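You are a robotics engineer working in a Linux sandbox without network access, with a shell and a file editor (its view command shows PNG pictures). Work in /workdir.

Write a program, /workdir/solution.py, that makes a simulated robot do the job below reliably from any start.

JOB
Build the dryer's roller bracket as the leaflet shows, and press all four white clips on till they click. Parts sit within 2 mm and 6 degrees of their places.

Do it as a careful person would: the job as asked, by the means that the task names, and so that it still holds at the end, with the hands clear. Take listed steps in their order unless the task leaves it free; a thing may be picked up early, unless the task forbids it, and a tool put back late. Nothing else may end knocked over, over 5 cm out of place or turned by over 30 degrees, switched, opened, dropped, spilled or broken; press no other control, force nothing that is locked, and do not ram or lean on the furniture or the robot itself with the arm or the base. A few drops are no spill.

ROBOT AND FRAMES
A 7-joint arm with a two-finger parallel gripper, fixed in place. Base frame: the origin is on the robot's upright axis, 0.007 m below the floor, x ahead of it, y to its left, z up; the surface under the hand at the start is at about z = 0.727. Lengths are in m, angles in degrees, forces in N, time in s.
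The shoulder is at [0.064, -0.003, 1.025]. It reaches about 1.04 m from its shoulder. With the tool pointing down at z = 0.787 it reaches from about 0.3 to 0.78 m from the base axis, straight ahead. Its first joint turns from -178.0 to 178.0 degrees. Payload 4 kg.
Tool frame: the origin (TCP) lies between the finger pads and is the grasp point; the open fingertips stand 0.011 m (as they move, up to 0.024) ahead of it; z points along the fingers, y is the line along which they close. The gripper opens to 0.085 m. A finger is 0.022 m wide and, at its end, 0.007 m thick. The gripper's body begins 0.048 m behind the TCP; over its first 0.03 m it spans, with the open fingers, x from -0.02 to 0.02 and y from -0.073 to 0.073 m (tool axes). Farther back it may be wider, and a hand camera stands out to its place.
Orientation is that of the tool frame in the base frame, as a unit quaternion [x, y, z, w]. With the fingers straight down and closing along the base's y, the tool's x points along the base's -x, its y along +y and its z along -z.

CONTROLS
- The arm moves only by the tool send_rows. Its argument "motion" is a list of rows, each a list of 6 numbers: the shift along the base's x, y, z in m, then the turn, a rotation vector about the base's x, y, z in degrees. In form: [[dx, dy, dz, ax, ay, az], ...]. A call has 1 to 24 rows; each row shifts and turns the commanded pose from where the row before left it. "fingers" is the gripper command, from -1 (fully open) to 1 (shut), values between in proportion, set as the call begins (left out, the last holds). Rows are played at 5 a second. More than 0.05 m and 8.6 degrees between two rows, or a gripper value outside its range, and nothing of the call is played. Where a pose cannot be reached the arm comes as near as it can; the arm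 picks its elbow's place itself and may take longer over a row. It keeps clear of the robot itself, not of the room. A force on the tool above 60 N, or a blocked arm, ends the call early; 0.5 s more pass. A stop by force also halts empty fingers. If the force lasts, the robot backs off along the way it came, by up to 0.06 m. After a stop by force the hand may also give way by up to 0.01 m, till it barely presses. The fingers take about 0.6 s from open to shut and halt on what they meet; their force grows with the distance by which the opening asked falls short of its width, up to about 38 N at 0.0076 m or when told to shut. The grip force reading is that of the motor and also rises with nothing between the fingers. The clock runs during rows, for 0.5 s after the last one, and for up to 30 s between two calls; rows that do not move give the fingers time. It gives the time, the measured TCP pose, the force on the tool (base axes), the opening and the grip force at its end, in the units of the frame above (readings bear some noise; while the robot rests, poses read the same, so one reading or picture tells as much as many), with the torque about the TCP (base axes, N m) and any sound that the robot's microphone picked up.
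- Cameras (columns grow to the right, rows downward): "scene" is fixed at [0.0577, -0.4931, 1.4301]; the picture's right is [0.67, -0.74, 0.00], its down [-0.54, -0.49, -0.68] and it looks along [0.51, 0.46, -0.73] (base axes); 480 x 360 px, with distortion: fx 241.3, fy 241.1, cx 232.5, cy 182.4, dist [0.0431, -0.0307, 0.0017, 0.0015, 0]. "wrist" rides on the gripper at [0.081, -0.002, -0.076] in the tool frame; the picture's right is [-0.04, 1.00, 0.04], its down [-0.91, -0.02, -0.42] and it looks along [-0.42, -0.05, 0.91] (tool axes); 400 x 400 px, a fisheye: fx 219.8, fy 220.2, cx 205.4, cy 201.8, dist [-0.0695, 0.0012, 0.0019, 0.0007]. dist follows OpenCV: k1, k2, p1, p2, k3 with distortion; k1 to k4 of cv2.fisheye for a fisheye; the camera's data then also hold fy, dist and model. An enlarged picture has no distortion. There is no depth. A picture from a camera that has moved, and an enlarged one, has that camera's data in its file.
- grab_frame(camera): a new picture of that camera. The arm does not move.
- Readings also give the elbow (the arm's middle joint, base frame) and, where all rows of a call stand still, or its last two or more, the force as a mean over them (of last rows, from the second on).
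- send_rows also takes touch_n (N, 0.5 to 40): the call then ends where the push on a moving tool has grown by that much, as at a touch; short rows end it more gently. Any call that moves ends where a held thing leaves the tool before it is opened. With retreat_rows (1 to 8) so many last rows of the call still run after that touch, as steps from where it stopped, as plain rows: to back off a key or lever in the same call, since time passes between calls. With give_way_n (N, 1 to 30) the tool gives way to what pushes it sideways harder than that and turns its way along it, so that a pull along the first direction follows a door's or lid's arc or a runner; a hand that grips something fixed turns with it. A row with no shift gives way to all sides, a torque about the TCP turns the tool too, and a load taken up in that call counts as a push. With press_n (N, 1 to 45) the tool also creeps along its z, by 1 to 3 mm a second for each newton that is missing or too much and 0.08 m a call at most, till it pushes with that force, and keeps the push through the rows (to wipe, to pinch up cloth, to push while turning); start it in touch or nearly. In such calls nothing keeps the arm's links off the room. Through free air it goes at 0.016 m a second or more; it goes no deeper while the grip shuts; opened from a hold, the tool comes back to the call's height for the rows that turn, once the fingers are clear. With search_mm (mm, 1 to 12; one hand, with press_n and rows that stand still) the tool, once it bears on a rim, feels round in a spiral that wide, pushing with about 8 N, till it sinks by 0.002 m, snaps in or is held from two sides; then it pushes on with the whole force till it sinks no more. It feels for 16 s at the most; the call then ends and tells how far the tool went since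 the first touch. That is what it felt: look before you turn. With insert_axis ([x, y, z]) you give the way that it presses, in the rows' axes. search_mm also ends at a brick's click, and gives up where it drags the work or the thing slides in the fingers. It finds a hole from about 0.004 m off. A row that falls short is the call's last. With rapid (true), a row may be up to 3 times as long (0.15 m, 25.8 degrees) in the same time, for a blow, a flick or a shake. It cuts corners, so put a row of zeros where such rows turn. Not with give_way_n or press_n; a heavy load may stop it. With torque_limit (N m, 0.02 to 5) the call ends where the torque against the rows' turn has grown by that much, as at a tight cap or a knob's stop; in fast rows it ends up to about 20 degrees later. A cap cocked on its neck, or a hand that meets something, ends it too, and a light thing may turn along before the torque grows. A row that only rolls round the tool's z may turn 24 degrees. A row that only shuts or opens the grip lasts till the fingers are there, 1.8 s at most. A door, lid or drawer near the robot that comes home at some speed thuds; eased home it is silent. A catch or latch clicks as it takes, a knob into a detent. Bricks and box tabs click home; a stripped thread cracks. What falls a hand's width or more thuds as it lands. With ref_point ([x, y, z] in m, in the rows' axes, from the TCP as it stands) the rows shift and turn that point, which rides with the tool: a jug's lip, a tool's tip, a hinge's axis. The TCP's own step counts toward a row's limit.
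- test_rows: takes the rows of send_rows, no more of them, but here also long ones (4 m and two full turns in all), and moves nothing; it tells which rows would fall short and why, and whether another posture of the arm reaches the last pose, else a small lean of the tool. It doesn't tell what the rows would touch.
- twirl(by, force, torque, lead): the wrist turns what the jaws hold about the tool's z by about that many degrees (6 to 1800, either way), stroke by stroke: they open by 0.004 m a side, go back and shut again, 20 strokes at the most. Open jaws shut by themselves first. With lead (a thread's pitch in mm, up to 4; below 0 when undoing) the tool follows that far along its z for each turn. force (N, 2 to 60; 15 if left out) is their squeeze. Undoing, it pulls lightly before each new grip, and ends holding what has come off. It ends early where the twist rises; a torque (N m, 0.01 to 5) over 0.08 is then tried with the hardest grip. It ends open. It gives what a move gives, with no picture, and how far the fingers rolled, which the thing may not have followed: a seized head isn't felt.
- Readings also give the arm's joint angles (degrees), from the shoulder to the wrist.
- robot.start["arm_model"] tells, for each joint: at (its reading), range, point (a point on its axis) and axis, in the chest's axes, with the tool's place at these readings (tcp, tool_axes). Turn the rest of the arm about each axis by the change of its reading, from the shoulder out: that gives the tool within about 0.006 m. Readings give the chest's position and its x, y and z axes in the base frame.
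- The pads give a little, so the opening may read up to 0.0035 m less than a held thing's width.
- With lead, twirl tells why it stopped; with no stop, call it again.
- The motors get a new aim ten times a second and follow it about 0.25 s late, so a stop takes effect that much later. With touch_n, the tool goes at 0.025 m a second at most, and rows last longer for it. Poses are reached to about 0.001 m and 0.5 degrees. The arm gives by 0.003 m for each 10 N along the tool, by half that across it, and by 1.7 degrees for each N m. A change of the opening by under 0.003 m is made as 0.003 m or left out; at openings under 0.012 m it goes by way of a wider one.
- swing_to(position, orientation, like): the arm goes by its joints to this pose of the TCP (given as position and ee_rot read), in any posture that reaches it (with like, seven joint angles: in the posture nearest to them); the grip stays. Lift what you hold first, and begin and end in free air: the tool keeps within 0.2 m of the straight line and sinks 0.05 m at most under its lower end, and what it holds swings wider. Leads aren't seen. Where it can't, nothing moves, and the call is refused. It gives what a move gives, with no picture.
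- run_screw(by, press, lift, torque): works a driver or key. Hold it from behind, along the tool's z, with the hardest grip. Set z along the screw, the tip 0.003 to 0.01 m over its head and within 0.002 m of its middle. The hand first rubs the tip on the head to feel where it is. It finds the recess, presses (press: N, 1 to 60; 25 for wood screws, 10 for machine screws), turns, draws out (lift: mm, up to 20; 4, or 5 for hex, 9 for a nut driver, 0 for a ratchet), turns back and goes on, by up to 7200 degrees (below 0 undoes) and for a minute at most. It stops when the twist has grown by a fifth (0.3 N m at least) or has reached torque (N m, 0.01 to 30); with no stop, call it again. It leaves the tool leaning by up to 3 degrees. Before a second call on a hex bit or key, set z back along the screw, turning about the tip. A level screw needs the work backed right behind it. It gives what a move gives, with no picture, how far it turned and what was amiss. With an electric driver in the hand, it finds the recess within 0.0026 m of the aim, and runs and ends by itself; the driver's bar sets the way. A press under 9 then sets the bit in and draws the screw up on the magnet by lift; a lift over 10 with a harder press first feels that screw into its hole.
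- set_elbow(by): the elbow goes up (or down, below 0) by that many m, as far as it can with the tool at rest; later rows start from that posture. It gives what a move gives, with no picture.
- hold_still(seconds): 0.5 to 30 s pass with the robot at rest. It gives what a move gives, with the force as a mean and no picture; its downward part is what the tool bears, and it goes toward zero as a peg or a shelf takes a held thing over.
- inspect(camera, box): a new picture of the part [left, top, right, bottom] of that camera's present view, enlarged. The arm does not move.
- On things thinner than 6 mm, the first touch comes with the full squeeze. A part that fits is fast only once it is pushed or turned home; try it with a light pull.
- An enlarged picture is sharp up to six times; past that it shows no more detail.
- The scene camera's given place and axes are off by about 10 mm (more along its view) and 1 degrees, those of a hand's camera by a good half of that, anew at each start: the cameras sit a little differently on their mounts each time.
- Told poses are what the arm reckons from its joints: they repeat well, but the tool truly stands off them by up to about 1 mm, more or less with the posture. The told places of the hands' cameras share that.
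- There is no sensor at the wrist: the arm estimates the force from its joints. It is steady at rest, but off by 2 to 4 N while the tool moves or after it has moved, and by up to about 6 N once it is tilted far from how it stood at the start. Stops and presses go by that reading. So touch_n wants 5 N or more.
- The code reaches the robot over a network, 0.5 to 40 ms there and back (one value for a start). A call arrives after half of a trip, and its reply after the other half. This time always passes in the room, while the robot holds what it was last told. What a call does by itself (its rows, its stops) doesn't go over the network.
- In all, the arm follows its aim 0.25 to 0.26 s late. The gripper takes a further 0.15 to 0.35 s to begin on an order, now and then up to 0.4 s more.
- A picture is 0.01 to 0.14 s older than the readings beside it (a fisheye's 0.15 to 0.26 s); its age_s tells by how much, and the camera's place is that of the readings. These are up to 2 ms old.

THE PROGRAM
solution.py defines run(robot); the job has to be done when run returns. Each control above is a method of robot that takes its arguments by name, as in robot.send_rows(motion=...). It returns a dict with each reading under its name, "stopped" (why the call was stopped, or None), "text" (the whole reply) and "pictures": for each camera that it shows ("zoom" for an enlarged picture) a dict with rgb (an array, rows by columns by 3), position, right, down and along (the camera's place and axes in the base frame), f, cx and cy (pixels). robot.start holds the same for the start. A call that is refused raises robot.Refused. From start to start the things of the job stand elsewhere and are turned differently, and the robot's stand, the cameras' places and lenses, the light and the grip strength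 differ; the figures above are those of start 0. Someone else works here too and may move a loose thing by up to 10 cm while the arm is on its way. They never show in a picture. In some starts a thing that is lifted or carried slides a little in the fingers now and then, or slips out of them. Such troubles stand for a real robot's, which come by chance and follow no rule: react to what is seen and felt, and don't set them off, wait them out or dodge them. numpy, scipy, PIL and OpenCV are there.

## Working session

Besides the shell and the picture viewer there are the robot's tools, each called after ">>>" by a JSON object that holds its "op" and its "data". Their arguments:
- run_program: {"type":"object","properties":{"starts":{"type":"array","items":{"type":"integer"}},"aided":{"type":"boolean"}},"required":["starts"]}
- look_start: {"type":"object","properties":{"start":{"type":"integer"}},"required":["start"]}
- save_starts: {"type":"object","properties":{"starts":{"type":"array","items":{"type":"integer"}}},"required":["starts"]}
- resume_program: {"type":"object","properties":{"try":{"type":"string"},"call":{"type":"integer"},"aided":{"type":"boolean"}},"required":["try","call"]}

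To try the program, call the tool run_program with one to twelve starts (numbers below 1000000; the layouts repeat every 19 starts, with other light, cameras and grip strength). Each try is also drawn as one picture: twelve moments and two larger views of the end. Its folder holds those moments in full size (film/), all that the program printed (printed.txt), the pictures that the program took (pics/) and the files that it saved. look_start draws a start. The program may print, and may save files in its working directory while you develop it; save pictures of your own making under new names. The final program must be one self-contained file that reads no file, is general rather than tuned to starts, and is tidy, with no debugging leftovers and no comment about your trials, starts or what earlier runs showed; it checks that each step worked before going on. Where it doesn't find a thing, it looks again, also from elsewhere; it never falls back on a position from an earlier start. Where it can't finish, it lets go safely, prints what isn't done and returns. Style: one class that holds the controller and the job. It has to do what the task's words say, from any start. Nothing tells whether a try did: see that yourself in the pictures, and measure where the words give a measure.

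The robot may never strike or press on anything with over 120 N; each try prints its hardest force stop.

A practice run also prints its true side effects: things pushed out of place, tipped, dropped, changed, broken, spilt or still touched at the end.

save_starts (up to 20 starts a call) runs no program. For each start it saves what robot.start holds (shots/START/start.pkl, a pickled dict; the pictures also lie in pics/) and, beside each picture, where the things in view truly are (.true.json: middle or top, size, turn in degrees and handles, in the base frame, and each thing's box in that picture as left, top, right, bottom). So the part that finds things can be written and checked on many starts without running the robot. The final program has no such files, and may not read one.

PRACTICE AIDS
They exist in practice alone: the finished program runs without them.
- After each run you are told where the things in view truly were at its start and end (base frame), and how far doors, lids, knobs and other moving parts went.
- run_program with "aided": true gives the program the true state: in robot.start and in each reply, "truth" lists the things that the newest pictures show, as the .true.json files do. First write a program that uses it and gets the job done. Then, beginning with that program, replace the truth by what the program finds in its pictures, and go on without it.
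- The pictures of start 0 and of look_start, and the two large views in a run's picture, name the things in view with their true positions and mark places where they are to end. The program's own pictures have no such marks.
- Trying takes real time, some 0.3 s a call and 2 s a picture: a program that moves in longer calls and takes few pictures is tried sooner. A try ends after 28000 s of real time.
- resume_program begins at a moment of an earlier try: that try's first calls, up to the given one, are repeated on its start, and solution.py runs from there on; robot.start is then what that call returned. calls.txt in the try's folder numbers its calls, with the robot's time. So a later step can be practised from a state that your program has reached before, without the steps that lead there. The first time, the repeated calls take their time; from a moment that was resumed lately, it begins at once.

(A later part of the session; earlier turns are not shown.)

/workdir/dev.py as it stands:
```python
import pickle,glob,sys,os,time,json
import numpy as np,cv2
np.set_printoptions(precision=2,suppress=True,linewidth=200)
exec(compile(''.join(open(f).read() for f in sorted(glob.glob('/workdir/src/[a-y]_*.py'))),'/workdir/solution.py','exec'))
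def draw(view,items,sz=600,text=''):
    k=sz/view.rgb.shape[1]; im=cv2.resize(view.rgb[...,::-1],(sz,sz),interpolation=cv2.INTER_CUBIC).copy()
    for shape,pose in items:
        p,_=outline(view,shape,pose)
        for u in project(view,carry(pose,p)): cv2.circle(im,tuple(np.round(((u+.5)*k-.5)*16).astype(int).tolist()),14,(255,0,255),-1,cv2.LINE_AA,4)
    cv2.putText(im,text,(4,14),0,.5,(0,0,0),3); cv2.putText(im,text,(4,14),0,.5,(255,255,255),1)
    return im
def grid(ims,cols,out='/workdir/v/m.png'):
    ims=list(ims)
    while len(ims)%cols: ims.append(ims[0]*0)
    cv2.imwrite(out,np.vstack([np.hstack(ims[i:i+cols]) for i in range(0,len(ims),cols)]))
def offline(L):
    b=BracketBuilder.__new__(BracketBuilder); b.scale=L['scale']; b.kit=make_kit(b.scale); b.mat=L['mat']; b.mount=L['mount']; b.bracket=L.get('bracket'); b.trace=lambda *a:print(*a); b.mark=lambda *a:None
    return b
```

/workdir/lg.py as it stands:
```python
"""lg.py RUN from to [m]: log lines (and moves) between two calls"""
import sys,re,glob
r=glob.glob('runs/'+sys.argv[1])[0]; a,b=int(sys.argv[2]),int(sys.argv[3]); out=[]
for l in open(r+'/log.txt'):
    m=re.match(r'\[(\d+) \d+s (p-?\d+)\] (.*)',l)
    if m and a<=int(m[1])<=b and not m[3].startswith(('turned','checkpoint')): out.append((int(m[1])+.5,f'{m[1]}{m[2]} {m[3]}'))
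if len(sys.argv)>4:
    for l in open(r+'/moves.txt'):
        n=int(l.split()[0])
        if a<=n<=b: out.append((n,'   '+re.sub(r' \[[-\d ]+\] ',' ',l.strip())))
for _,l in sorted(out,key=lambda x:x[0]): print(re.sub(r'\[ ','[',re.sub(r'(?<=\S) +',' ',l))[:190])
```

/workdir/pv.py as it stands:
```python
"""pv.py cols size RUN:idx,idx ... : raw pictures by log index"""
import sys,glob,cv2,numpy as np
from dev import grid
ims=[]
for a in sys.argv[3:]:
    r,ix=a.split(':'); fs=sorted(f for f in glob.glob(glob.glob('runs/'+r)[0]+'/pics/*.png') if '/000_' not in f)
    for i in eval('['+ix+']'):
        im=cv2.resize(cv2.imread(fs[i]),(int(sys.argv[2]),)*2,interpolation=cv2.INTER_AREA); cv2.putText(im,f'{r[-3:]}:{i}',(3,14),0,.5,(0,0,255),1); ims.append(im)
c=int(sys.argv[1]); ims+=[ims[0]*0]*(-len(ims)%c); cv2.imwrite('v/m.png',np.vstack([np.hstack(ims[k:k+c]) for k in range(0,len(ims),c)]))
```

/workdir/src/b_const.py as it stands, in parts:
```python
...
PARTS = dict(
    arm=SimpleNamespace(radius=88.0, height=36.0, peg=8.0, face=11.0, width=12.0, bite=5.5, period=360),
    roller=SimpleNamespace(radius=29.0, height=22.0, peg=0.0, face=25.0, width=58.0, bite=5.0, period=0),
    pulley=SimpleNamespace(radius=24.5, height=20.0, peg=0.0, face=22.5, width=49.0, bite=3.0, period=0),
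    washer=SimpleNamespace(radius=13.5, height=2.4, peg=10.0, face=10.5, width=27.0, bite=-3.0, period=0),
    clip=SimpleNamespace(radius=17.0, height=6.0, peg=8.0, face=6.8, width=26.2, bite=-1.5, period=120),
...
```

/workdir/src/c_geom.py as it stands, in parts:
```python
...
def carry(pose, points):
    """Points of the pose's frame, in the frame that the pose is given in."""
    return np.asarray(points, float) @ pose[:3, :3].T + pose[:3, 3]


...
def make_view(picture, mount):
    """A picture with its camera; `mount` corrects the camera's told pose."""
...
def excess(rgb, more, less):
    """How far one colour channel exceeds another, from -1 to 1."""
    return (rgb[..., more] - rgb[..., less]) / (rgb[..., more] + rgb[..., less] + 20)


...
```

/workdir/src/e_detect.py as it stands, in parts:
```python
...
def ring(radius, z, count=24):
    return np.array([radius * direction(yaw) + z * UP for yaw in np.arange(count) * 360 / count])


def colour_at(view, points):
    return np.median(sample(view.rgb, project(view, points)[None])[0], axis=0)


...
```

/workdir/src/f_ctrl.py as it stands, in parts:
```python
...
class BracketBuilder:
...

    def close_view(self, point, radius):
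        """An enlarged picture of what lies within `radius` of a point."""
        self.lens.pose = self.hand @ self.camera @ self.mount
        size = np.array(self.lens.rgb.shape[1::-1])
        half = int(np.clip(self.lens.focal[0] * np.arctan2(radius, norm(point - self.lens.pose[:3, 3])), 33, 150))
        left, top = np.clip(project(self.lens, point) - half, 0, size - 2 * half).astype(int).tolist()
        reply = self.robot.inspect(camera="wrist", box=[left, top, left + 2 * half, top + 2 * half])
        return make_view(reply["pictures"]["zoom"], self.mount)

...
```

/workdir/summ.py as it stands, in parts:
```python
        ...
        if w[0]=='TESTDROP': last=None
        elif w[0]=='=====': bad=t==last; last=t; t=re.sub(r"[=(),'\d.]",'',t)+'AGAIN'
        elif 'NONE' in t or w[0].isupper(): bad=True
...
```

>>> {"op": "run_program", "data": {"starts": [12,14,15,16,17,18], "aided": true}}

```text
start 12: the program ran to its end; ended at 1331 s after 849 calls; force stops 0; side effects: dr clip1 was dropped, not set down; picture: runs/016_start12/film.png
truly, at the start (base frame, m): dryer roller bracket middle [0.741, -0.016, 0.771], turned -99.0 degrees; bronze bushing middle [0.651, 0.237, 0.743], turned -131.0 degrees; red fiber washer middle [0.599, 0.23, 0.748], turned -98.0 degrees; black drum roller middle [0.592, 0.421, 0.746], turned 2.0 degrees; red fiber washer middle [0.604, 0.291, 0.748], turned 85.0 degrees; bronze bushing middle [0.654, 0.015, 0.743], turned 72.0 degrees; red fiber washer middle [0.552, -0.175, 0.748], turned -92.0 degrees; black drum roller middle [0.596, -0.314, 0.747], turned 28.0 degrees; red fiber washer middle [0.544, -0.236, 0.748], turned -102.0 degrees; bronze bushing middle [0.543, 0.176, 0.731], turned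 17.0 degrees; idler arm middle [0.581, 0.026, 0.762], turned 91.0 degrees; red fiber washer middle [0.592, 0.162, 0.748], turned 91.0 degrees; yellow idler pulley middle [0.517, 0.039, 0.735], turned 154.0 degrees; white retaining clip middle [0.671, 0.28, 0.747], turned -122.0 degrees; white retaining clip middle [0.61, -0.242, 0.747], turned -95.0 degrees; white retaining clip middle [0.609, 0.359, 0.747], turned -67.0 degrees
truly, at the end (base frame, m): dryer roller bracket middle [0.743, -0.016, 0.771], turned -99.0 degrees; bronze bushing middle [0.724, -0.133, 0.763], turned -49.0 degrees; red fiber washer middle [0.723, -0.133, 0.794], turned -162.0 degrees; black drum roller middle [0.724, -0.133, 0.782], turned -53.0 degrees; bronze bushing middle [0.739, 0.036, 0.763], turned 106.0 degrees; red fiber washer middle [0.762, 0.101, 0.794], turned -85.0 degrees; black drum roller middle [0.762, 0.1, 0.782], turned 42.0 degrees; bronze bushing middle [0.762, 0.1, 0.763], turned -62.0 degrees; idler arm middle [0.73, -0.017, 0.786], turned -100.0 degrees; yellow idler pulley middle [0.728, -0.033, 0.785], turned 173.0 degrees; white retaining clip middle [0.766, 0.1, 0.799], turned -99.0 degrees; white retaining clip middle [0.619, -0.151, 0.75], turned -13.0 degrees; white retaining clip middle [0.738, 0.033, 0.776], turned -39.0 degrees; white retaining clip middle [0.722, -0.129, 0.799], turned 18.0 degrees; small red t-shirt middle [0.624, -0.479, 0.763], its own corners (two of the hem, then the upper outer ends) [[0.546, -0.474, 0.732], [0.607, -0.475, 0.731], [0.655, -0.574, 0.736], [0.564, -0.408, 0.731]], the middle of its top edge [0.713, -0.511, 0.732], 19% lying open
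15 RuntimeError('no loose clip was found')

start 14: the program ran to its end; ended at 803 s after 348 calls; force stops 0; side effects: dr bush1 was dropped, not set down; picture: runs/016_start14/film.png
truly, at the start (base frame, m): dryer roller bracket middle [0.7, 0.144, 0.755], turned -80.0 degrees; bronze bushing middle [0.349, 0.271, 0.717], turned 109.0 degrees; red fiber washer middle [0.53, 0.317, 0.733], turned 98.0 degrees; black drum roller middle [0.529, 0.523, 0.721], turned 54.0 degrees; red fiber washer middle [0.523, 0.377, 0.733], turned -82.0 degrees; bronze bushing middle [0.629, 0.104, 0.728], turned -2.0 degrees; red fiber washer middle [0.572, -0.074, 0.733], turned 89.0 degrees; black drum roller middle [0.657, -0.221, 0.733], turned 127.0 degrees; red fiber washer middle [0.579, -0.136, 0.733], turned 86.0 degrees; bronze bushing middle [0.465, 0.451, 0.717], turned 158.0 degrees; idler arm middle [0.574, 0.125, 0.747], turned -84.0 degrees; red fiber washer middle [0.536, 0.251, 0.733], turned -80.0 degrees; yellow idler pulley middle [0.477, -0.003, 0.721], turned -46.0 degrees; white retaining clip middle [0.587, 0.38, 0.733], turned -95.0 degrees; white retaining clip middle [0.642, -0.126, 0.733], turned -100.0 degrees; white retaining clip middle [0.513, 0.437, 0.733], turned -83.0 degrees
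truly, at the end (base frame, m): dryer roller bracket middle [0.7, 0.144, 0.755], turned -80.0 degrees; bronze bushing middle [0.719, 0.031, 0.748], turned 88.0 degrees; red fiber washer middle [0.53, 0.317, 0.733], turned 98.0 degrees; black drum roller middle [0.529, 0.523, 0.721], turned 54.0 degrees; red fiber washer middle [0.523, 0.377, 0.733], turned -82.0 degrees; bronze bushing middle [0.598, 0.116, 0.732], turned 111.0 degrees; red fiber washer middle [0.572, -0.074, 0.733], turned 89.0 degrees; black drum roller middle [0.657, -0.221, 0.733], turned 127.0 degrees; red fiber washer middle [0.579, -0.136, 0.733], turned 86.0 degrees; bronze bushing middle [0.68, 0.256, 0.748], turned 79.0 degrees; idler arm middle [0.574, 0.125, 0.747], turned -84.0 degrees; red fiber washer middle [0.536, 0.251, 0.733], turned -80.0 degrees; yellow idler pulley middle [0.477, -0.003, 0.721], turned -46.0 degrees; white retaining clip middle [0.587, 0.38, 0.733], turned -95.0 degrees; white retaining clip middle [0.642, -0.126, 0.733], turned -100.0 degrees; white retaining clip middle [0.513, 0.437, 0.733], turned -83.0 degrees
2 RuntimeError('the bushing would not go on')

start 15: the program ran to its end; ended at 461 s after 245 calls; force stops 0; side effects: none; picture: runs/016_start15/film.png
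truly, at the start (base frame, m): dryer roller bracket middle [0.66, 0.017, 0.769], turned -78.0 degrees; bronze bushing middle [0.465, 0.323, 0.728], turned 128.0 degrees; red fiber washer middle [0.532, 0.245, 0.745], turned 85.0 degrees; black drum roller middle [0.62, 0.358, 0.745], turned -97.0 degrees; red fiber washer middle [0.537, 0.309, 0.745], turned -76.0 degrees; bronze bushing middle [0.547, -0.092, 0.74], turned -71.0 degrees; red fiber washer middle [0.504, -0.166, 0.745], turned 57.0 degrees; black drum roller middle [0.559, -0.295, 0.745], turned -30.0 degrees; red fiber washer middle [0.501, -0.228, 0.745], turned -83.0 degrees; bronze bushing middle [0.504, 0.452, 0.728], turned -50.0 degrees; idler arm middle [0.537, 0.022, 0.76], turned 95.0 degrees; red fiber washer middle [0.528, 0.177, 0.745], turned 100.0 degrees; yellow idler pulley middle [0.44, -0.082, 0.732], turned -132.0 degrees; white retaining clip middle [0.604, 0.302, 0.745], turned -98.0 degrees; white retaining clip middle [0.568, -0.232, 0.745], turned -94.0 degrees; white retaining clip middle [0.538, 0.375, 0.745], turned -95.0 degrees
truly, at the end (base frame, m): dryer roller bracket middle [0.66, 0.017, 0.769], turned -78.0 degrees; bronze bushing middle [0.685, -0.101, 0.761], turned 77.0 degrees; red fiber washer middle [0.532, 0.245, 0.745], turned 85.0 degrees; black drum roller middle [0.62, 0.358, 0.745], turned -97.0 degrees; red fiber washer middle [0.537, 0.309, 0.745], turned -76.0 degrees; bronze bushing middle [0.639, 0.064, 0.761], turned -11.0 degrees; red fiber washer middle [0.504, -0.166, 0.745], turned 57.0 degrees; black drum roller middle [0.559, -0.295, 0.745], turned -30.0 degrees; red fiber washer middle [0.501, -0.228, 0.745], turned -83.0 degrees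; bronze bushing middle [0.636, 0.134, 0.761], turned -93.0 degrees; idler arm middle [0.594, 0.065, 0.77], turned -45.0 degrees; red fiber washer middle [0.528, 0.177, 0.745], turned 100.0 degrees; yellow idler pulley middle [0.44, -0.082, 0.732], turned -132.0 degrees; white retaining clip middle [0.604, 0.302, 0.745], turned -98.0 degrees; white retaining clip middle [0.568, -0.232, 0.745], turned -94.0 degrees; white retaining clip middle [0.538, 0.375, 0.745], turned -95.0 degrees
3 RuntimeError('no loose arm was found')

start 16: the program ran to its end; ended at 502 s after 270 calls; force stops 0; side effects: none; picture: runs/016_start16/film.png
truly, at the start (base frame, m): dryer roller bracket middle [0.728, 0.058, 0.765], turned -108.0 degrees; bronze bushing middle [0.442, 0.307, 0.727], turned 18.0 degrees; red fiber washer middle [0.611, 0.266, 0.743], turned -83.0 degrees; black drum roller middle [0.651, 0.483, 0.731], turned -123.0 degrees; red fiber washer middle [0.617, 0.328, 0.743], turned -98.0 degrees; bronze bushing middle [0.434, -0.078, 0.727], turned -111.0 degrees; red fiber washer middle [0.569, -0.121, 0.743], turned -77.0 degrees; black drum roller middle [0.622, -0.277, 0.743], turned -40.0 degrees; red fiber washer middle [0.563, -0.182, 0.743], turned 92.0 degrees; bronze bushing middle [0.647, 0.218, 0.738], turned 6.0 degrees; idler arm middle [0.602, 0.057, 0.757], turned 82.0 degrees; red fiber washer middle [0.604, 0.201, 0.743], turned -74.0 degrees; yellow idler pulley middle [0.562, -0.069, 0.742], turned -74.0 degrees; white retaining clip middle [0.679, 0.317, 0.743], turned -99.0 degrees; white retaining clip middle [0.627, -0.186, 0.743], turned -106.0 degrees; white retaining clip middle [0.62, 0.388, 0.743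], turned -104.0 degrees
truly, at the end (base frame, m): dryer roller bracket middle [0.728, 0.058, 0.765], turned -108.0 degrees; bronze bushing middle [0.692, -0.049, 0.757], turned 164.0 degrees; red fiber washer middle [0.611, 0.266, 0.743], turned -83.0 degrees; black drum roller middle [0.651, 0.483, 0.731], turned -123.0 degrees; red fiber washer middle [0.617, 0.328, 0.743], turned -98.0 degrees; bronze bushing middle [0.763, 0.166, 0.757], turned -106.0 degrees; red fiber washer middle [0.569, -0.121, 0.743], turned -77.0 degrees; black drum roller middle [0.622, -0.277, 0.743], turned -40.0 degrees; red fiber washer middle [0.563, -0.182, 0.743], turned 92.0 degrees; idler arm middle [0.716, 0.059, 0.78], turned -108.0 degrees; red fiber washer middle [0.604, 0.201, 0.743], turned -74.0 degrees; yellow idler pulley middle [0.562, -0.069, 0.742], turned -74.0 degrees; white retaining clip middle [0.679, 0.317, 0.743], turned -99.0 degrees; white retaining clip middle [0.627, -0.186, 0.743], turned -106.0 degrees; white retaining clip middle [0.62, 0.388, 0.743], turned -104.0 degrees; white retaining clip middle [0.553, -0.243, 0.743], turned -87.0 degrees
4 RuntimeError('no loose washer was found')

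start 17: the program ran to its end; ended at 649 s after 311 calls; force stops 0; side effects: none; picture: runs/016_start17/film.png
truly, at the start (base frame, m): dryer roller bracket middle [0.717, 0.06, 0.766], turned 89.0 degrees; bronze bushing middle [0.578, 0.34, 0.739], turned 32.0 degrees; red fiber washer middle [0.604, 0.314, 0.744], turned -80.0 degrees; black drum roller middle [0.687, 0.528, 0.732], turned 106.0 degrees; red fiber washer middle [0.61, 0.374, 0.744], turned 85.0 degrees; bronze bushing middle [0.57, 0.085, 0.739], turned -177.0 degrees; red fiber washer middle [0.571, -0.082, 0.744], turned -88.0 degrees; black drum roller middle [0.635, -0.231, 0.743], turned 31.0 degrees; red fiber washer middle [0.564, -0.141, 0.744], turned -93.0 degrees; bronze bushing middle [0.463, 0.434, 0.727], turned -123.0 degrees; idler arm middle [0.602, 0.126, 0.758], turned -86.0 degrees; red fiber washer middle [0.597, 0.247, 0.744], turned -123.0 degrees; yellow idler pulley middle [0.499, 0.245, 0.731], turned 62.0 degrees; white retaining clip middle [0.673, 0.367, 0.743], turned -80.0 degrees; white retaining clip middle [0.631, -0.145, 0.743], turned -93.0 degrees; white retaining clip middle [0.611, 0.438, 0.743], turned -97.0 degrees
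truly, at the end (base frame, m): dryer roller bracket middle [0.717, 0.06, 0.766], turned 89.0 degrees; red fiber washer middle [0.604, 0.314, 0.744], turned -80.0 degrees; black drum roller middle [0.687, 0.528, 0.732], turned 106.0 degrees; red fiber washer middle [0.61, 0.374, 0.744], turned 85.0 degrees; bronze bushing middle [0.727, 0.011, 0.759], turned -173.0 degrees; red fiber washer middle [0.571, -0.082, 0.744], turned -88.0 degrees; black drum roller middle [0.635, -0.231, 0.743], turned 31.0 degrees; red fiber washer middle [0.564, -0.141, 0.744], turned -93.0 degrees; bronze bushing middle [0.715, -0.055, 0.759], turned -147.0 degrees; idler arm middle [0.633, 0.092, 0.77], turned -156.0 degrees; red fiber washer middle [0.597, 0.247, 0.744], turned -123.0 degrees; yellow idler pulley middle [0.709, 0.287, 0.743], turned 70.0 degrees; white retaining clip middle [0.673, 0.367, 0.743], turned -80.0 degrees; white retaining clip middle [0.631, -0.145, 0.743], turned -93.0 degrees; white retaining clip middle [0.611, 0.438, 0.743], turned -97.0 degrees; white retaining clip middle [0.557, -0.204, 0.743], turned -89.0 degrees
3 RuntimeError('no loose arm was found')

start 18: the program ran to its end; ended at 1391 s after 911 calls; force stops 0; side effects: none; picture: runs/016_start18/film.png
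truly, at the start (base frame, m): dryer roller bracket middle [0.71, 0.033, 0.764], turned -93.0 degrees; bronze bushing middle [0.515, 0.222, 0.736], turned 36.0 degrees; red fiber washer middle [0.545, 0.262, 0.741], turned 61.0 degrees; black drum roller middle [0.573, 0.479, 0.729], turned 114.0 degrees; red fiber washer middle [0.544, 0.323, 0.741], turned 90.0 degrees; bronze bushing middle [0.452, 0.09, 0.724], turned 153.0 degrees; red fiber washer middle [0.54, -0.144, 0.741], turned 103.0 degrees; black drum roller middle [0.466, -0.214, 0.729], turned 33.0 degrees; red fiber washer middle [0.541, -0.205, 0.741], turned -87.0 degrees; bronze bushing middle [0.421, 0.197, 0.724], turned -76.0 degrees; idler arm middle [0.563, 0.073, 0.755], turned 86.0 degrees; red fiber washer middle [0.544, 0.194, 0.741], turned -73.0 degrees; yellow idler pulley middle [0.536, -0.067, 0.74], turned 153.0 degrees; white retaining clip middle [0.61, 0.323, 0.74], turned -68.0 degrees; white retaining clip middle [0.606, -0.204, 0.74], turned -93.0 degrees; white retaining clip middle [0.542, 0.389, 0.74], turned -108.0 degrees
truly, at the end (base frame, m): dryer roller bracket middle [0.712, 0.035, 0.764], turned -93.0 degrees; red fiber washer middle [0.705, -0.083, 0.787], turned -25.0 degrees; black drum roller middle [0.718, 0.153, 0.775], turned 96.0 degrees; black drum roller middle [0.705, -0.083, 0.775], turned 65.0 degrees; red fiber washer middle [0.719, 0.153, 0.787], turned -48.0 degrees; idler arm middle [0.7, 0.033, 0.779], turned -93.0 degrees; yellow idler pulley middle [0.698, 0.016, 0.778], turned 144.0 degrees; white retaining clip middle [0.709, -0.083, 0.792], turned -93.0 degrees; white retaining clip middle [0.717, 0.149, 0.791], turned -34.0 degrees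; white retaining clip middle [0.697, 0.014, 0.791], turned 146.0 degrees; white retaining clip middle [0.707, 0.085, 0.769], turned -93.0 degrees; dryer parts board middle [0.654, 0.059, 0.732], turned -90.0 degrees; leaflet middle [0.907, -0.254, 0.851], turned -92.0 degrees; white guest towel middle [1.079, 0.124, 0.84], its own corners [[1.059, 0.172, 0.716], [1.074, -0.014, 0.814], [1.094, 0.031, 0.729], [1.086, 0.25, 0.737]], 17% lying open
built 1391
```

```bash
cd /workdir && sed -i "s/if w\[0\]=='=====': bad=t==last; last=t;/if w[0]=='TESTDROP': last=None\n        elif w[0]=='=====': bad=t==last; last=t;/; s/if m and 'heard: snap' not in l:/if m and 'heard: snap' not in l and '_dropping' not in l:/" summ.py && python3 summ.py '016_*' 22 | cut -c1-100
```

```text
## 016_start12 snaps [21, 25] 
  144/p44 plan 30.64 30.23 gap 5 lean 5.0 slack 145.37 
  201/p60 SLID arm 0.83 [-0.63 -0.29 0.29] [-0.2 -0.2 0.3] 
  328/p92 SLID washer 0.79 [-0.1 -0.41 -1.38] [-0.2 0.2 -0. ] 
  408/p112 SLID roller 0.91 [0.37 0.08 0.94] [0.1 0.2 -0. ] 
  448/p122 SLID pulley 0.79 [0.4 -0.45 0.74] [-0.4 1.1 0. ] 
  529/p140  washer second shaft AGAIN 
  628/p164 plan 12.73 9.6 gap 8 lean 10.0 slack 115.79 
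  799/p187 UNSURE Step(kind='clip', post='pivot', height=36.9) 
  RuntimeError: no loose clip was found 
  MV 525 take<mount_part<asse stopped in row 3: the held thing left the tool; the comman 
  MV 725 press_clip<mount_cli stops so far: 1', 'stopped in row 3: the arm was blocked ( 
  MV 726 press_clip<mount_cli stops so far: 1'] 
  MV 727 press_clip<mount_cli stops so far: 1'] 
  MV 728 press_clip<mount_cli stops so far: 1'] 
  MV 729 press_clip<mount_cli stops so far: 1'] 
  MV 730 press_clip<mount_cli stops so far: 1'] 
  MV 731 press_clip<mount_cli stops so far: 1'] 
  MV 732 press_clip<mount_cli stops so far: 1'] 
  MV 733 press_clip<mount_cli stops so far: 1'] 
  MV 734 withdraw<press_clip< stops so far: 1'] 
  MV 735 travel<post_views<se stops so far: 1'] 
  MV 736 travel<post_views<se stops so far: 1']
## 016_start14 snaps [] 
  146/p44 examine bushing NONE 
  148/p45  bushing pivot AGAIN 
  150/p46 examine bushing NONE 
  152/p47  bushing pivot AGAIN 
  174/p58 examine bushing NONE 
  176/p59  bushing pivot AGAIN 
  178/p60 examine bushing NONE 
  180/p61  bushing pivot AGAIN 
  202/p72 examine bushing NONE 
  204/p73  bushing pivot AGAIN 
  226/p84 examine bushing NONE 
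  228/p85  bushing pivot AGAIN 
  250/p96 examine bushing NONE 
  252/p97  bushing pivot AGAIN 
  274/p108 examine bushing NONE 
  276/p109  bushing pivot AGAIN 
  298/p120 examine bushing NONE 
  300/p121  bushing pivot AGAIN 
  322/p132 examine bushing NONE 
  324/p133  bushing pivot AGAIN 
  346/p144 examine bushing NONE 
  RuntimeError: the bushing would not go on
## 016_start15 snaps [] 
  183/p54 hover arm 0.12 [0.24 -0.24 1.67] miss 0.78 
  183/p54  arm stud AGAIN 
  187/p56 hover arm 0.2 [-0.32 0.85 1.4 ] miss 0.21 
  187/p56  arm stud AGAIN 
  191/p58 hover arm 0.22 [0.06 0.54 5.9 ] miss 0.15 
  191/p58  arm stud AGAIN 
  RuntimeError: no loose arm was found
## 016_start16 snaps [] 
  146/p44 plan 93.7 91.39 gap 8 lean 10.0 slack 55.35 
  186/p54 hover arm 0.24 [0.18 0.01 1.7 ] miss 0.07 
  186/p54  arm stud AGAIN 
  190/p56 hover arm 0.42 [0.56 -0.7 -0.27] miss 0.01 
  206/p62 SLID arm 0.82 [-0.91 0.11 -0.01] [0.6 -0.4 -1.2] 
  RuntimeError: no loose washer was found
## 016_start17 snaps [] 
  108/p35 plan 178.51 136.33 gap 5 lean 75.0 slack 158.2 
  111/p35 MAKEROOM pulley 
  120/p37 SETDOWN [710.19 287.71 734.12] 0.0 
  126/p38  bushing second shaft AGAIN 
  131/p40 plan 44.05 0.24 gap 8 lean 75.0 slack 241.27 
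  136/p40 SETDOWN [730.69 -195.59 734.12] 24.9 
  143/p41  bushing second shaft AGAIN 
  227/p62 examine arm NONE 
  229/p63  arm stud AGAIN 
  231/p64 examine arm NONE 
  233/p65  arm stud AGAIN 
  235/p66 examine arm NONE 
  237/p67  arm stud AGAIN 
  239/p68 examine arm NONE 
  241/p69  arm stud AGAIN 
  243/p70 examine arm NONE 
  245/p71  arm stud AGAIN 
  247/p72 examine arm NONE 
  249/p73  arm stud AGAIN 
  251/p74 examine arm NONE 
  253/p75  arm stud AGAIN 
  255/p76 examine arm NONE
## 016_start18 snaps [18, 32, 36] 
  104/p34 plan 18.99 16.57 gap 8 lean 10.0 slack 343.26 
  145/p44 plan 48.67 40.54 gap 8 lean 26.0 slack 377.34 
  187/p54 hover arm 0.43 [0.44 0.81 -1.63] miss 0.29 
  204/p60 held arm 0.42 [0.01 0.16 0.01] [0.8 -0.6 0.2] 
  204/p60 SLID arm 0.54 [0.21 0.41 1.28] [1.4 1.9 -0.2] 
  214/p62 seated arm 0.35 [0.83 -0.6 1.5 ] miss 0.44 
  216/p63 HUNG arm 0.76 [-1.1 1.16 2.27] [-0.2 -0.5 0.9] 
  216/p63  arm stud AGAIN 
  220/p65 hover arm 0.43 [0.26 -0.58 -0.03] miss 0.50 
  236/p71 SLID arm 0.77 [0.18 0. -0.29] [0.1 -2.3 -0.2] 
  273/p80  washer first shaft AGAIN 
  318/p92 plan 80.1 78.87 gap 8 lean 0.0 slack 210.41 
  326/p93  washer second shaft AGAIN 
  330/p95 plan 89.49 88.25 gap 3 lean 0.0 slack 203.37 
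  335/p95  washer second shaft AGAIN 
  339/p97 plan 93.79 92.55 gap 3 lean 0.0 slack 203.84 
  583/p157 plan 12.29 11.57 gap 8 lean 0.0 slack 195.8 
  734/p178 UNSURE Step(kind='clip', post='first shaft', height=60.7) 
  768/p186 lowered True [0.19 0.33 1.81] [-0.6, 2.1, 3.0] 
  MV 322 take<mount_part<asse stopped in row 3: the held thing left the tool; the comman 
  MV 333 take<mount_part<asse stopped in row 2: the held thing left the tool; the comman 
  MV 662 press_clip<mount_cli stops so far: 1', 'stopped in row 3: the arm was blocked; 
```

```bash
cd /workdir && sed -i "s/and '_dropping' not in l:/and '_dropping' not in l and not re.search(r\"\\\\['[a-z ]*stops so far: \\\\d+'\\\\]\",l):/" summ.py; python3 lg.py 016_start12 716 734 m | grep -v "p[0-9]* press" | cut -c1-180;  python3 lg.py 016_start12 700 800 | grep -E "seated|held"; python3 lg.py 016_start18 640 740 | grep -E "seated|held"; python3 pv.py 6 260 016_start12:175,176,179,181,186,187 016_start14:44,45,46 016_start15:53,54 016_start16:54 016_start17:61,62 016_start18:54,63,92,178
```

```text
   716 press_clip<mount_clip<assemb 3 [-0.85 0.07 -3. ] [738. 35.7 804. ] F [-5.1, 0.1, 17.0] op 11.2 0.0 [0 64 -8 44 7 72 -3]
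   717 press_clip<mount_clip<assemb 3 [-0.85 0.02 -3. ] [738. 35.7 804. ] F [-4.8, -0.5, 20.4] op 11.2 0.1 [0 64 -8 44 7 71 -3]
   718 press_clip<mount_clip<assemb 3 [-0.8 -0.08 -3. ] [738. 35.6 804. ] F [-5.6, 0.1, 23.8] op 11.2 0.6 [0 64 -8 44 7 71 -3]
   719 press_clip<mount_clip<assemb 3 [-0.93 0.02 -3. ] [737.9 35.6 803.9] F [-5.8, -0.1, 27.0] op 11.2 0.5 [0 64 -8 45 7 71 -3]
   720 press_clip<mount_clip<assemb 3 [-0.97 -0.02 -3. ] [737.9 35.6 803.9] F [-5.8, 0.1, 30.4] op 11.7 1.1 [0 64 -8 45 7 70 -3]
   721 press_clip<mount_clip<assemb 3 [-0.97 0.02 -3. ] [737.8 35.6 803.9] F [-5.9, -0.3, 33.8] op 11.7 0.7 [0 64 -8 46 7 70 -3]
   722 press_clip<mount_clip<assemb 3 [-0.98 -0.05 -3. ] [737.8 35.6 803.9] F [-5.6, -0.7, 37.3] op 11.7 1.7 [0 63 -8 46 7 70 -3]
   723 press_clip<mount_clip<assemb 3 [-0.93 -0.12 -3. ] [737.7 35.5 803.8] F [-4.8, -0.3, 40.6] op 11.7 1.8 [0 63 -8 47 7 69 -3]
   724 press_clip<mount_clip<assemb 3 [-0.8 -0.05 -3. ] [737.8 35.4 803.8] F [-6.7, -0.4, 44.5] op 12.1 2.4 [0 63 -8 47 7 69 -3]
   725 press_clip<mount_clip<assemb 3 [-1.12 -0.07 -2.88] [738.4 35.1 804.4] F [-3.4, 0.7, 3.7] op 10.3 0.1 ['stops so far: 1', 'stopped in row 3: the arm was blocked (hand on some
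   726 press_clip<mount_clip<assemb 3 [0. 0. -3.] [738.4 35.1 804.2] F [-5.2, 0.8, 8.6] op 10.3 0.0 ['stops so far: 1']
   727 press_clip<mount_clip<assemb 3 [-0.87 0.13 -3. ] [738.4 35.2 804.2] F [-5.0, 0.5, 12.0] op 10.3 0.1 ['stops so far: 1']
   728 press_clip<mount_clip<assemb 3 [-0.83 0.08 -3. ] [738.4 35.2 804.1] F [-6.6, 0.4, 15.7] op 10.3 0.1 ['stops so far: 1']
   729 press_clip<mount_clip<assemb 3 [-1.1 0.07 -3. ] [738.3 35.2 804.1] F [-5.8, 0.7, 18.6] op 10.3 0.1 ['stops so far: 1']
   730 press_clip<mount_clip<assemb 3 [-0.97 0.12 -3. ] [738.3 35.2 804.1] F [-6.3, 0.3, 22.0] op 10.3 0.1 ['stops so far: 1']
   731 press_clip<mount_clip<assemb 3 [-1.05 0.05 -3. ] [738.2 35.2 804.1] F [-6.9, -0.1, 25.3] op 10.3 0.4 ['stops so far: 1']
   732 press_clip<mount_clip<assemb 5 [4.18 -0.05 19.33] [737.6 35.5 804.2] F [-1.7, 0.5, 0.4] op 10.3 0.1 ['stops so far: 1']
   733 press_clip<mount_clip<assemb 2 [0. 0. 0.] {'fingers': 0.5294117647058824} [737.7 35.7 803.9] F [-1.4, 1.1, 1.3] op 20.5 0.2 ['stops so far: 1']
   734 withdraw<press_clip<mount_cl 4 [0. 0. 43.37] [737.5 36.2 846.7] F [-2.5, 0.7, 0.1] op 20.5 0.0 ['stops so far: 1']
706p181 seated clip 0.8 [0.1 0.17 0.36] miss 0.04
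739p183 seated clip 0.81 [0.66 0.3 0.38] miss 0.06
769p185 seated clip 0.79 [1.57 0.2 0.49] miss 0.08
799p187 seated clip 0.74 [1.85 0.08 0.68] miss 0.36
644p172 seated clip 0.77 [0.11 0.18 -0.47] miss 0.05
674p174 seated clip 0.78 [0.78 -0.03 0.03] miss 0.23
703p176 seated clip 0.72 [1.75 -0.15 0.05] miss 0.36
734p178 seated clip 0.72 [2.56 -0.04 0.26] miss 0.10
```

View /workdir/v/m.png

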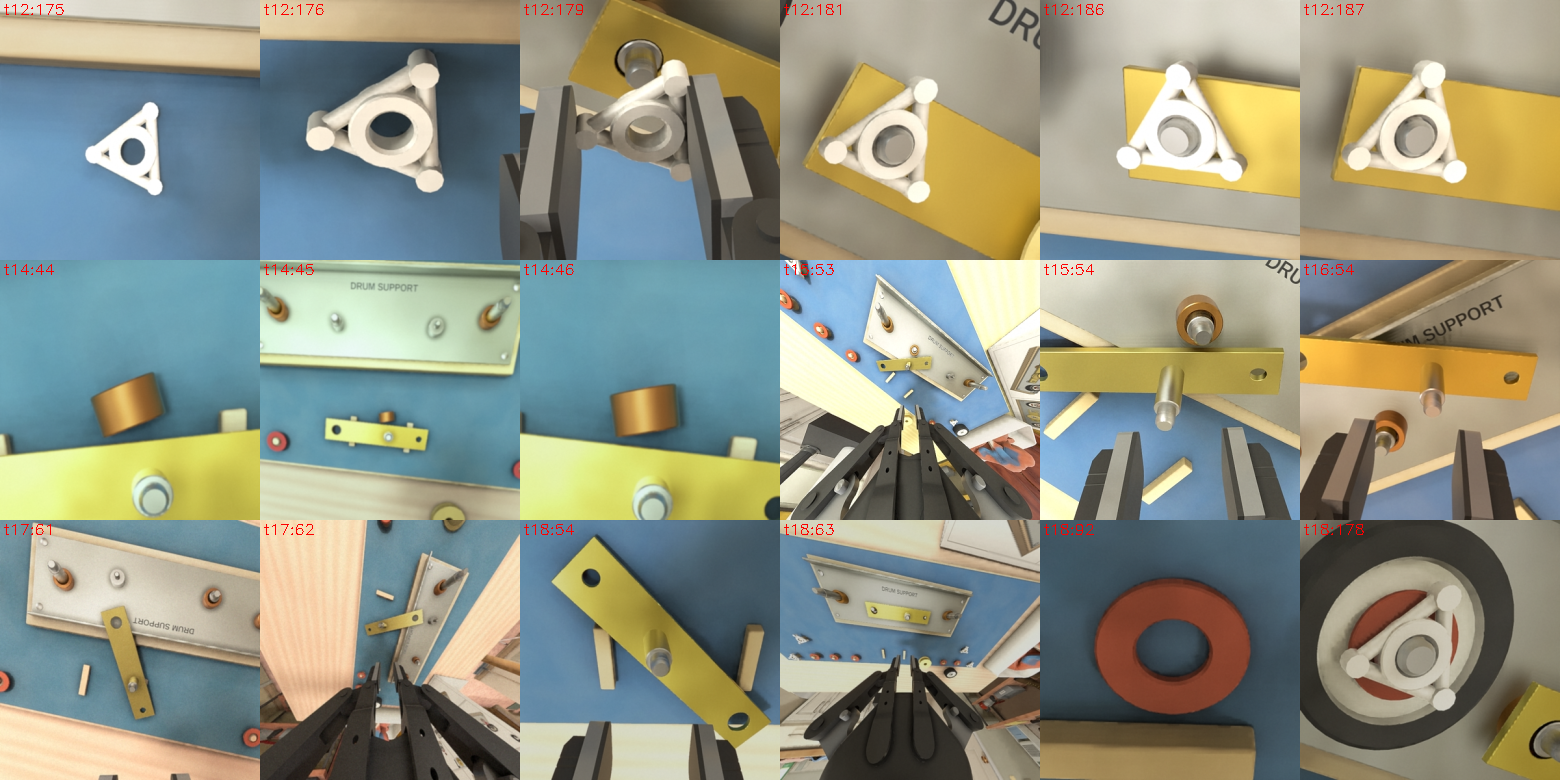

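```bash
cd /workdir && grep -h "loose\|calibration" runs/016_start16/log.txt | cut -c1-170; grep -h " loose" runs/01[56]_start*/log.txt | grep -E "^\[[345][0-9] " | cut -d']' -f2; cat dev.py; python3 - <<'EOF'
import pickle
L=pickle.load(open('runs/016_start12/log.pkl','rb'))
for i in (176,-1):
  for t in L['log'][i]['truth']:
    if 'clip' in str(t): print(i,str(t)[:260])
print(len(L['log']))
EOF
python3 lg.py 016_start12 800 830; python3 pv.py 5 310 016_start16:3,12,13,16,17 016_start12:190,176 015_start2:149 016_start12:179 015_start2:152
```

```text
[25 52s p9] calibration [  -4.02    7.57   -3.25   -0.12   -0.53   -0.02  563.07 -180.92  742.11    0.93] 9 0.15
[46 82s p19] loose a71 p92 r90 r88 b86 b85 b78 c72 c72 c72 c69 b53 b49 b45
[240 425s p76] loose r92 p91 r90 c76 c73 c71 c71 b48 b47
[270 502s p91] loose r94 p92 r89 c75 c72 c71 c70
    raise RuntimeError(f"no loose {kind} was found")
RuntimeError: no loose washer was found
 loose a83 w96 b96 w95 p95 w92 w91 w90 r88 r84 b83 b83 c74 c74 c74 c72
 loose a69 p93 w93 b90 w90 w90 w89 r84 w83 r80 c68 b68 c66 c65 c64 b63
 loose a73 r95 p95 w93 w92 w92 w90 w88 b83 c80 b77 b77 r75 c72 c71 c70
 loose a62 b94 w91 p91 w90 w89 b88 w82 w82 r81 r80 b69 c68 c67 c66 c64
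 loose a63 w95 w94 r94 p94 b93 w93 w89 w84 r79 b74 c73 c72 c71 c71 b70
 loose a78 p99 b95 w94 b94 w94 w92 r91 w91 w88 c83 r83 b74 c72 c71 c68
 loose a73 p96 w92 w90 r88 w88 b88 w87 b87 r86 w80 c77 c75 c73 c73 b69
 loose a77 w94 w93 p92 w92 w88 r88 w88 b85 b82 r82 b75 c70 c70 c67 c67
 loose a80 b96 p94 w94 r94 w92 r92 w92 w89 w87 c80 b80 c79 c75 c72 b71
 loose a77 p97 b97 w96 b95 w94 w93 r90 r90 w89 b87 w86 c72 c72 c68 c66
 loose a78 p98 w92 w91 w90 b90 w89 r85 r78 b77 w77 b74 c72 c66 c65 c64
 loose a58 b96 w95 p91 w90 w88 w86 w79 r76 r76 b72 c68 c65 b64 c63 c63
 loose a83 b96 w94 r94 w93 b93 p92 w92 w91 w91 b90 r89 c75 c69 c68 c67
 loose a71 p92 r90 r88 b86 b85 b78 c72 c72 c72 c69 b53 b49 b45
 loose a81 w95 w92 w91 b91 p90 r90 r87 w86 b83 b79 w79 c71 c67 c67 c65
 loose a80 p97 w94 w93 w92 r90 w90 b88 r87 b87 w82 b77 c76 c72 c69 c69
import pickle,glob,sys,os,time,json
import numpy as np,cv2
np.set_printoptions(precision=2,suppress=True,linewidth=200)
exec(compile(''.join(open(f).read() for f in sorted(glob.glob('/workdir/src/[a-y]_*.py'))),'/workdir/solution.py','exec'))
def draw(view,items,sz=600,text=''):
    k=sz/view.rgb.shape[1]; im=cv2.resize(view.rgb[...,::-1],(sz,sz),interpolation=cv2.INTER_CUBIC).copy()
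    for shape,pose in items:
        p,_=outline(view,shape,pose)
        for u in project(view,carry(pose,p)): cv2.circle(im,tuple(np.round(((u+.5)*k-.5)*16).astype(int).tolist()),14,(255,0,255),-1,cv2.LINE_AA,4)
    cv2.putText(im,text,(4,14),0,.5,(0,0,0),3); cv2.putText(im,text,(4,14),0,.5,(255,255,255),1)
    return im
def grid(ims,cols,out='/workdir/v/m.png'):
    ims=list(ims)
    while len(ims)%cols: ims.append(ims[0]*0)
    cv2.imwrite(out,np.vstack([np.hstack(ims[i:i+cols]) for i in range(0,len(ims),cols)]))
def offline(L):
    b=BracketBuilder.__new__(BracketBuilder); b.scale=L['scale']; b.kit=make_kit(b.scale); b.mat=L['mat']; b.mount=L['mount']; b.bracket=L.get('bracket'); b.trace=lambda *a:print(*a); b.mark=lambda *a:None
    return b
176 {'name': 'white retaining clip', 'centre': [0.764, 0.1, 0.799], 'size': [0.031, 0.027, 0.006], 'yaw': -99.0, 'tilt': 0, 'foot_top_z': [0.796, 0.802]}
176 {'name': 'white retaining clip', 'centre': [0.619, -0.151, 0.75], 'size': [0.031, 0.027, 0.006], 'yaw': -13.0, 'tilt': 90, 'foot_top_z': [0.736, 0.763]}
176 {'name': 'white retaining clip', 'centre': [0.67, 0.045, 0.74], 'size': [0.031, 0.027, 0.006], 'yaw': -63.0, 'tilt': 180, 'foot_top_z': [0.737, 0.743]}
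-1 {'name': 'white retaining clip', 'centre': [0.766, 0.1, 0.799], 'size': [0.031, 0.027, 0.006], 'yaw': -99.0, 'tilt': 0, 'foot_top_z': [0.796, 0.802]}
-1 {'name': 'white retaining clip', 'centre': [0.619, -0.151, 0.75], 'size': [0.031, 0.027, 0.006], 'yaw': -13.0, 'tilt': 90, 'foot_top_z': [0.736, 0.763]}
-1 {'name': 'white retaining clip', 'centre': [0.738, 0.033, 0.776], 'size': [0.031, 0.027, 0.006], 'yaw': -39.0, 'tilt': 180, 'foot_top_z': [0.773, 0.779]}
213
819p197 mat 766.0 282.0 scale 319.69 319.45
819p197 bracket [742.79 -15.72 737.1 ] -99.37 [0.4 0.56 0.4 0.56 0.3 0.37]
819p197 loose p56
```

View /workdir/v/m.png

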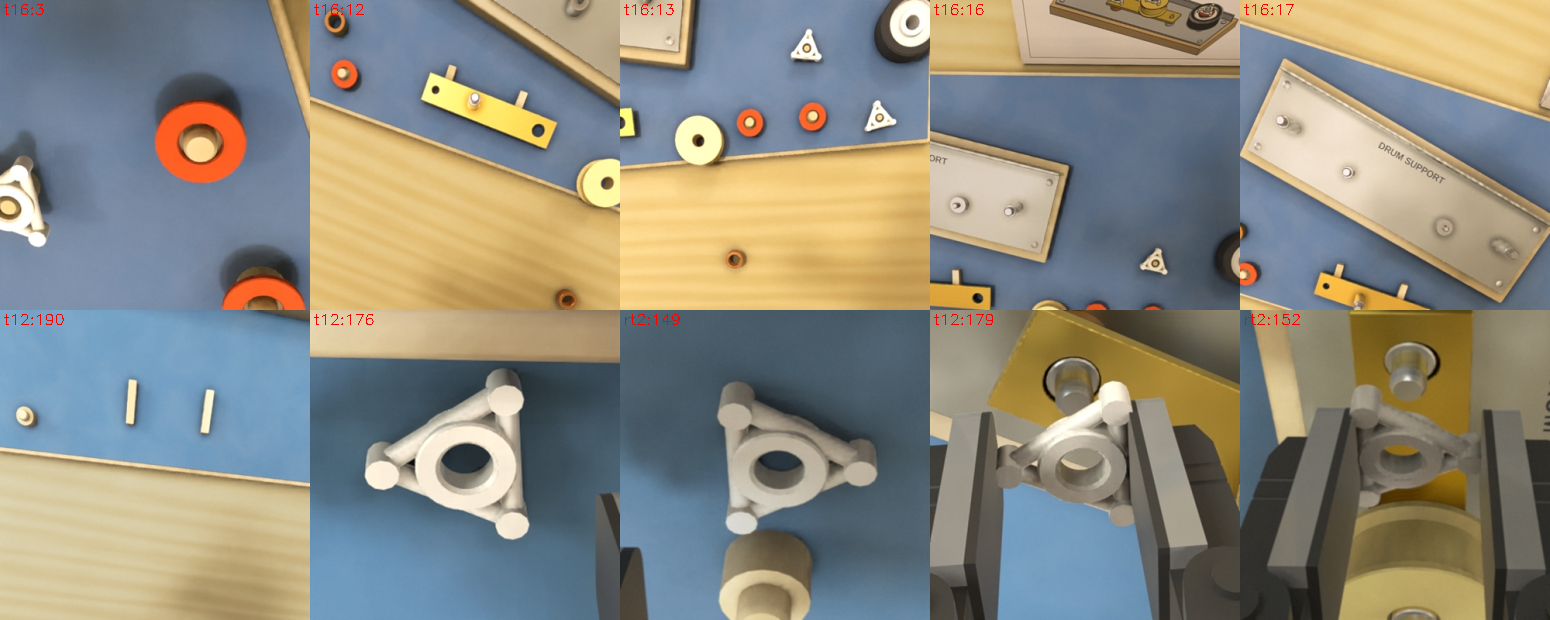

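>>> {"op": "save_starts", "data": {"starts": [201,202,203,204,205,206,207,208,209,210,211,212,213,214,215,216,217,218,219,220]}}

```text
shots/201: start.pkl, pics/000_scene.true.json, pics/000_wrist.true.json
shots/202: start.pkl, pics/000_scene.true.json, pics/000_wrist.true.json
shots/203: start.pkl, pics/000_scene.true.json, pics/000_wrist.true.json
shots/204: start.pkl, pics/000_scene.true.json, pics/000_wrist.true.json
shots/205: start.pkl, pics/000_scene.true.json, pics/000_wrist.true.json
shots/206: start.pkl, pics/000_scene.true.json, pics/000_wrist.true.json
shots/207: start.pkl, pics/000_scene.true.json, pics/000_wrist.true.json
shots/208: start.pkl, pics/000_scene.true.json, pics/000_wrist.true.json
shots/209: start.pkl, pics/000_scene.true.json, pics/000_wrist.true.json
shots/210: start.pkl, pics/000_scene.true.json, pics/000_wrist.true.json
shots/211: start.pkl, pics/000_scene.true.json, pics/000_wrist.true.json
shots/212: start.pkl, pics/000_scene.true.json, pics/000_wrist.true.json
shots/213: start.pkl, pics/000_scene.true.json, pics/000_wrist.true.json
shots/214: start.pkl, pics/000_scene.true.json, pics/000_wrist.true.json
shots/215: start.pkl, pics/000_scene.true.json, pics/000_wrist.true.json
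shots/216: start.pkl, pics/000_scene.true.json, pics/000_wrist.true.json
shots/217: start.pkl, pics/000_scene.true.json, pics/000_wrist.true.json
shots/218: start.pkl, pics/000_scene.true.json, pics/000_wrist.true.json
shots/219: start.pkl, pics/000_scene.true.json, pics/000_wrist.true.json
shots/220: start.pkl, pics/000_scene.true.json, pics/000_wrist.true.json
```

>>> {"op": "save_starts", "data": {"starts": [221,222,223,224,225,226,227,228,229,230,231,232,233,234,235,236,237,238,239,240]}}

```text
shots/221: start.pkl, pics/000_scene.true.json, pics/000_wrist.true.json
shots/222: start.pkl, pics/000_scene.true.json, pics/000_wrist.true.json
shots/223: start.pkl, pics/000_scene.true.json, pics/000_wrist.true.json
shots/224: start.pkl, pics/000_scene.true.json, pics/000_wrist.true.json
shots/225: start.pkl, pics/000_scene.true.json, pics/000_wrist.true.json
shots/226: start.pkl, pics/000_scene.true.json, pics/000_wrist.true.json
shots/227: start.pkl, pics/000_scene.true.json, pics/000_wrist.true.json
shots/228: start.pkl, pics/000_scene.true.json, pics/000_wrist.true.json
shots/229: start.pkl, pics/000_scene.true.json, pics/000_wrist.true.json
shots/230: start.pkl, pics/000_scene.true.json, pics/000_wrist.true.json
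shots/231: start.pkl, pics/000_scene.true.json, pics/000_wrist.true.json
shots/232: start.pkl, pics/000_scene.true.json, pics/000_wrist.true.json
shots/233: start.pkl, pics/000_scene.true.json, pics/000_wrist.true.json
shots/234: start.pkl, pics/000_scene.true.json, pics/000_wrist.true.json
shots/235: start.pkl, pics/000_scene.true.json, pics/000_wrist.true.json
shots/236: start.pkl, pics/000_scene.true.json, pics/000_wrist.true.json
shots/237: start.pkl, pics/000_scene.true.json, pics/000_wrist.true.json
shots/238: start.pkl, pics/000_scene.true.json, pics/000_wrist.true.json
shots/239: start.pkl, pics/000_scene.true.json, pics/000_wrist.true.json
shots/240: start.pkl, pics/000_scene.true.json, pics/000_wrist.true.json
```

>>> {"op": "save_starts", "data": {"starts": [241,242,243,244,245,246,247,248,249,250,251,252,253,254,255,256,257,258,259,260]}}

```text
shots/241: start.pkl, pics/000_scene.true.json, pics/000_wrist.true.json
shots/242: start.pkl, pics/000_scene.true.json, pics/000_wrist.true.json
shots/243: start.pkl, pics/000_scene.true.json, pics/000_wrist.true.json
shots/244: start.pkl, pics/000_scene.true.json, pics/000_wrist.true.json
shots/245: start.pkl, pics/000_scene.true.json, pics/000_wrist.true.json
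shots/246: start.pkl, pics/000_scene.true.json, pics/000_wrist.true.json
shots/247: start.pkl, pics/000_scene.true.json, pics/000_wrist.true.json
shots/248: start.pkl, pics/000_scene.true.json, pics/000_wrist.true.json
shots/249: start.pkl, pics/000_scene.true.json, pics/000_wrist.true.json
shots/250: start.pkl, pics/000_scene.true.json, pics/000_wrist.true.json
shots/251: start.pkl, pics/000_scene.true.json, pics/000_wrist.true.json
shots/252: start.pkl, pics/000_scene.true.json, pics/000_wrist.true.json
shots/253: start.pkl, pics/000_scene.true.json, pics/000_wrist.true.json
shots/254: start.pkl, pics/000_scene.true.json, pics/000_wrist.true.json
shots/255: start.pkl, pics/000_scene.true.json, pics/000_wrist.true.json
shots/256: start.pkl, pics/000_scene.true.json, pics/000_wrist.true.json
shots/257: start.pkl, pics/000_scene.true.json, pics/000_wrist.true.json
shots/258: start.pkl, pics/000_scene.true.json, pics/000_wrist.true.json
shots/259: start.pkl, pics/000_scene.true.json, pics/000_wrist.true.json
shots/260: start.pkl, pics/000_scene.true.json, pics/000_wrist.true.json
```

```bash
cd /workdir && cat > t_col.py <<'EOF'
from dev import *
def red(c): return excess(c,0,1)-.35*np.maximum(excess(c,1,2),0)
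for r in sorted(glob.glob('runs/01[46]_*')):
    L=pickle.load(open(r+'/log.pkl','rb')); C={}
    for e in L['log']:
        for k,p,t in e['fits']:
            if t.startswith('hover') and float(t.split()[1])>.6 and e['tag']=='close_view' and k in('washer','bushing','clip','pulley'):
                C.setdefault(k,[]).append(colour_at(make_view(e['pic'],L['mount']),carry(p,ring(PARTS[k].face,PARTS[k].height)*L['scale'])))
    print(r[9:],*[f"{k[0]} red {red(np.array(c)).min():.2f}..{red(np.array(c)).max():.2f} warm {excess(np.array(c),0,2).min():.2f}..{excess(np.array(c),0,2).max():.2f}|" for k,c in sorted(C.items())])
ims=[]
for s in [16]+list(range(201,261)):
    im=cv2.resize(cv2.imread(glob.glob(f'shots/{s}/pics/*wrist.png')[0])[:200,100:],(150,100),interpolation=cv2.INTER_AREA); cv2.putText(im,str(s),(2,95),0,.45,(0,0,255),1); ims.append(im)
grid(ims,10)
EOF
python3 t_col.py
```

```text
start0
start13
start5
start8
start12
start14
start15
start16
start17
start18
```

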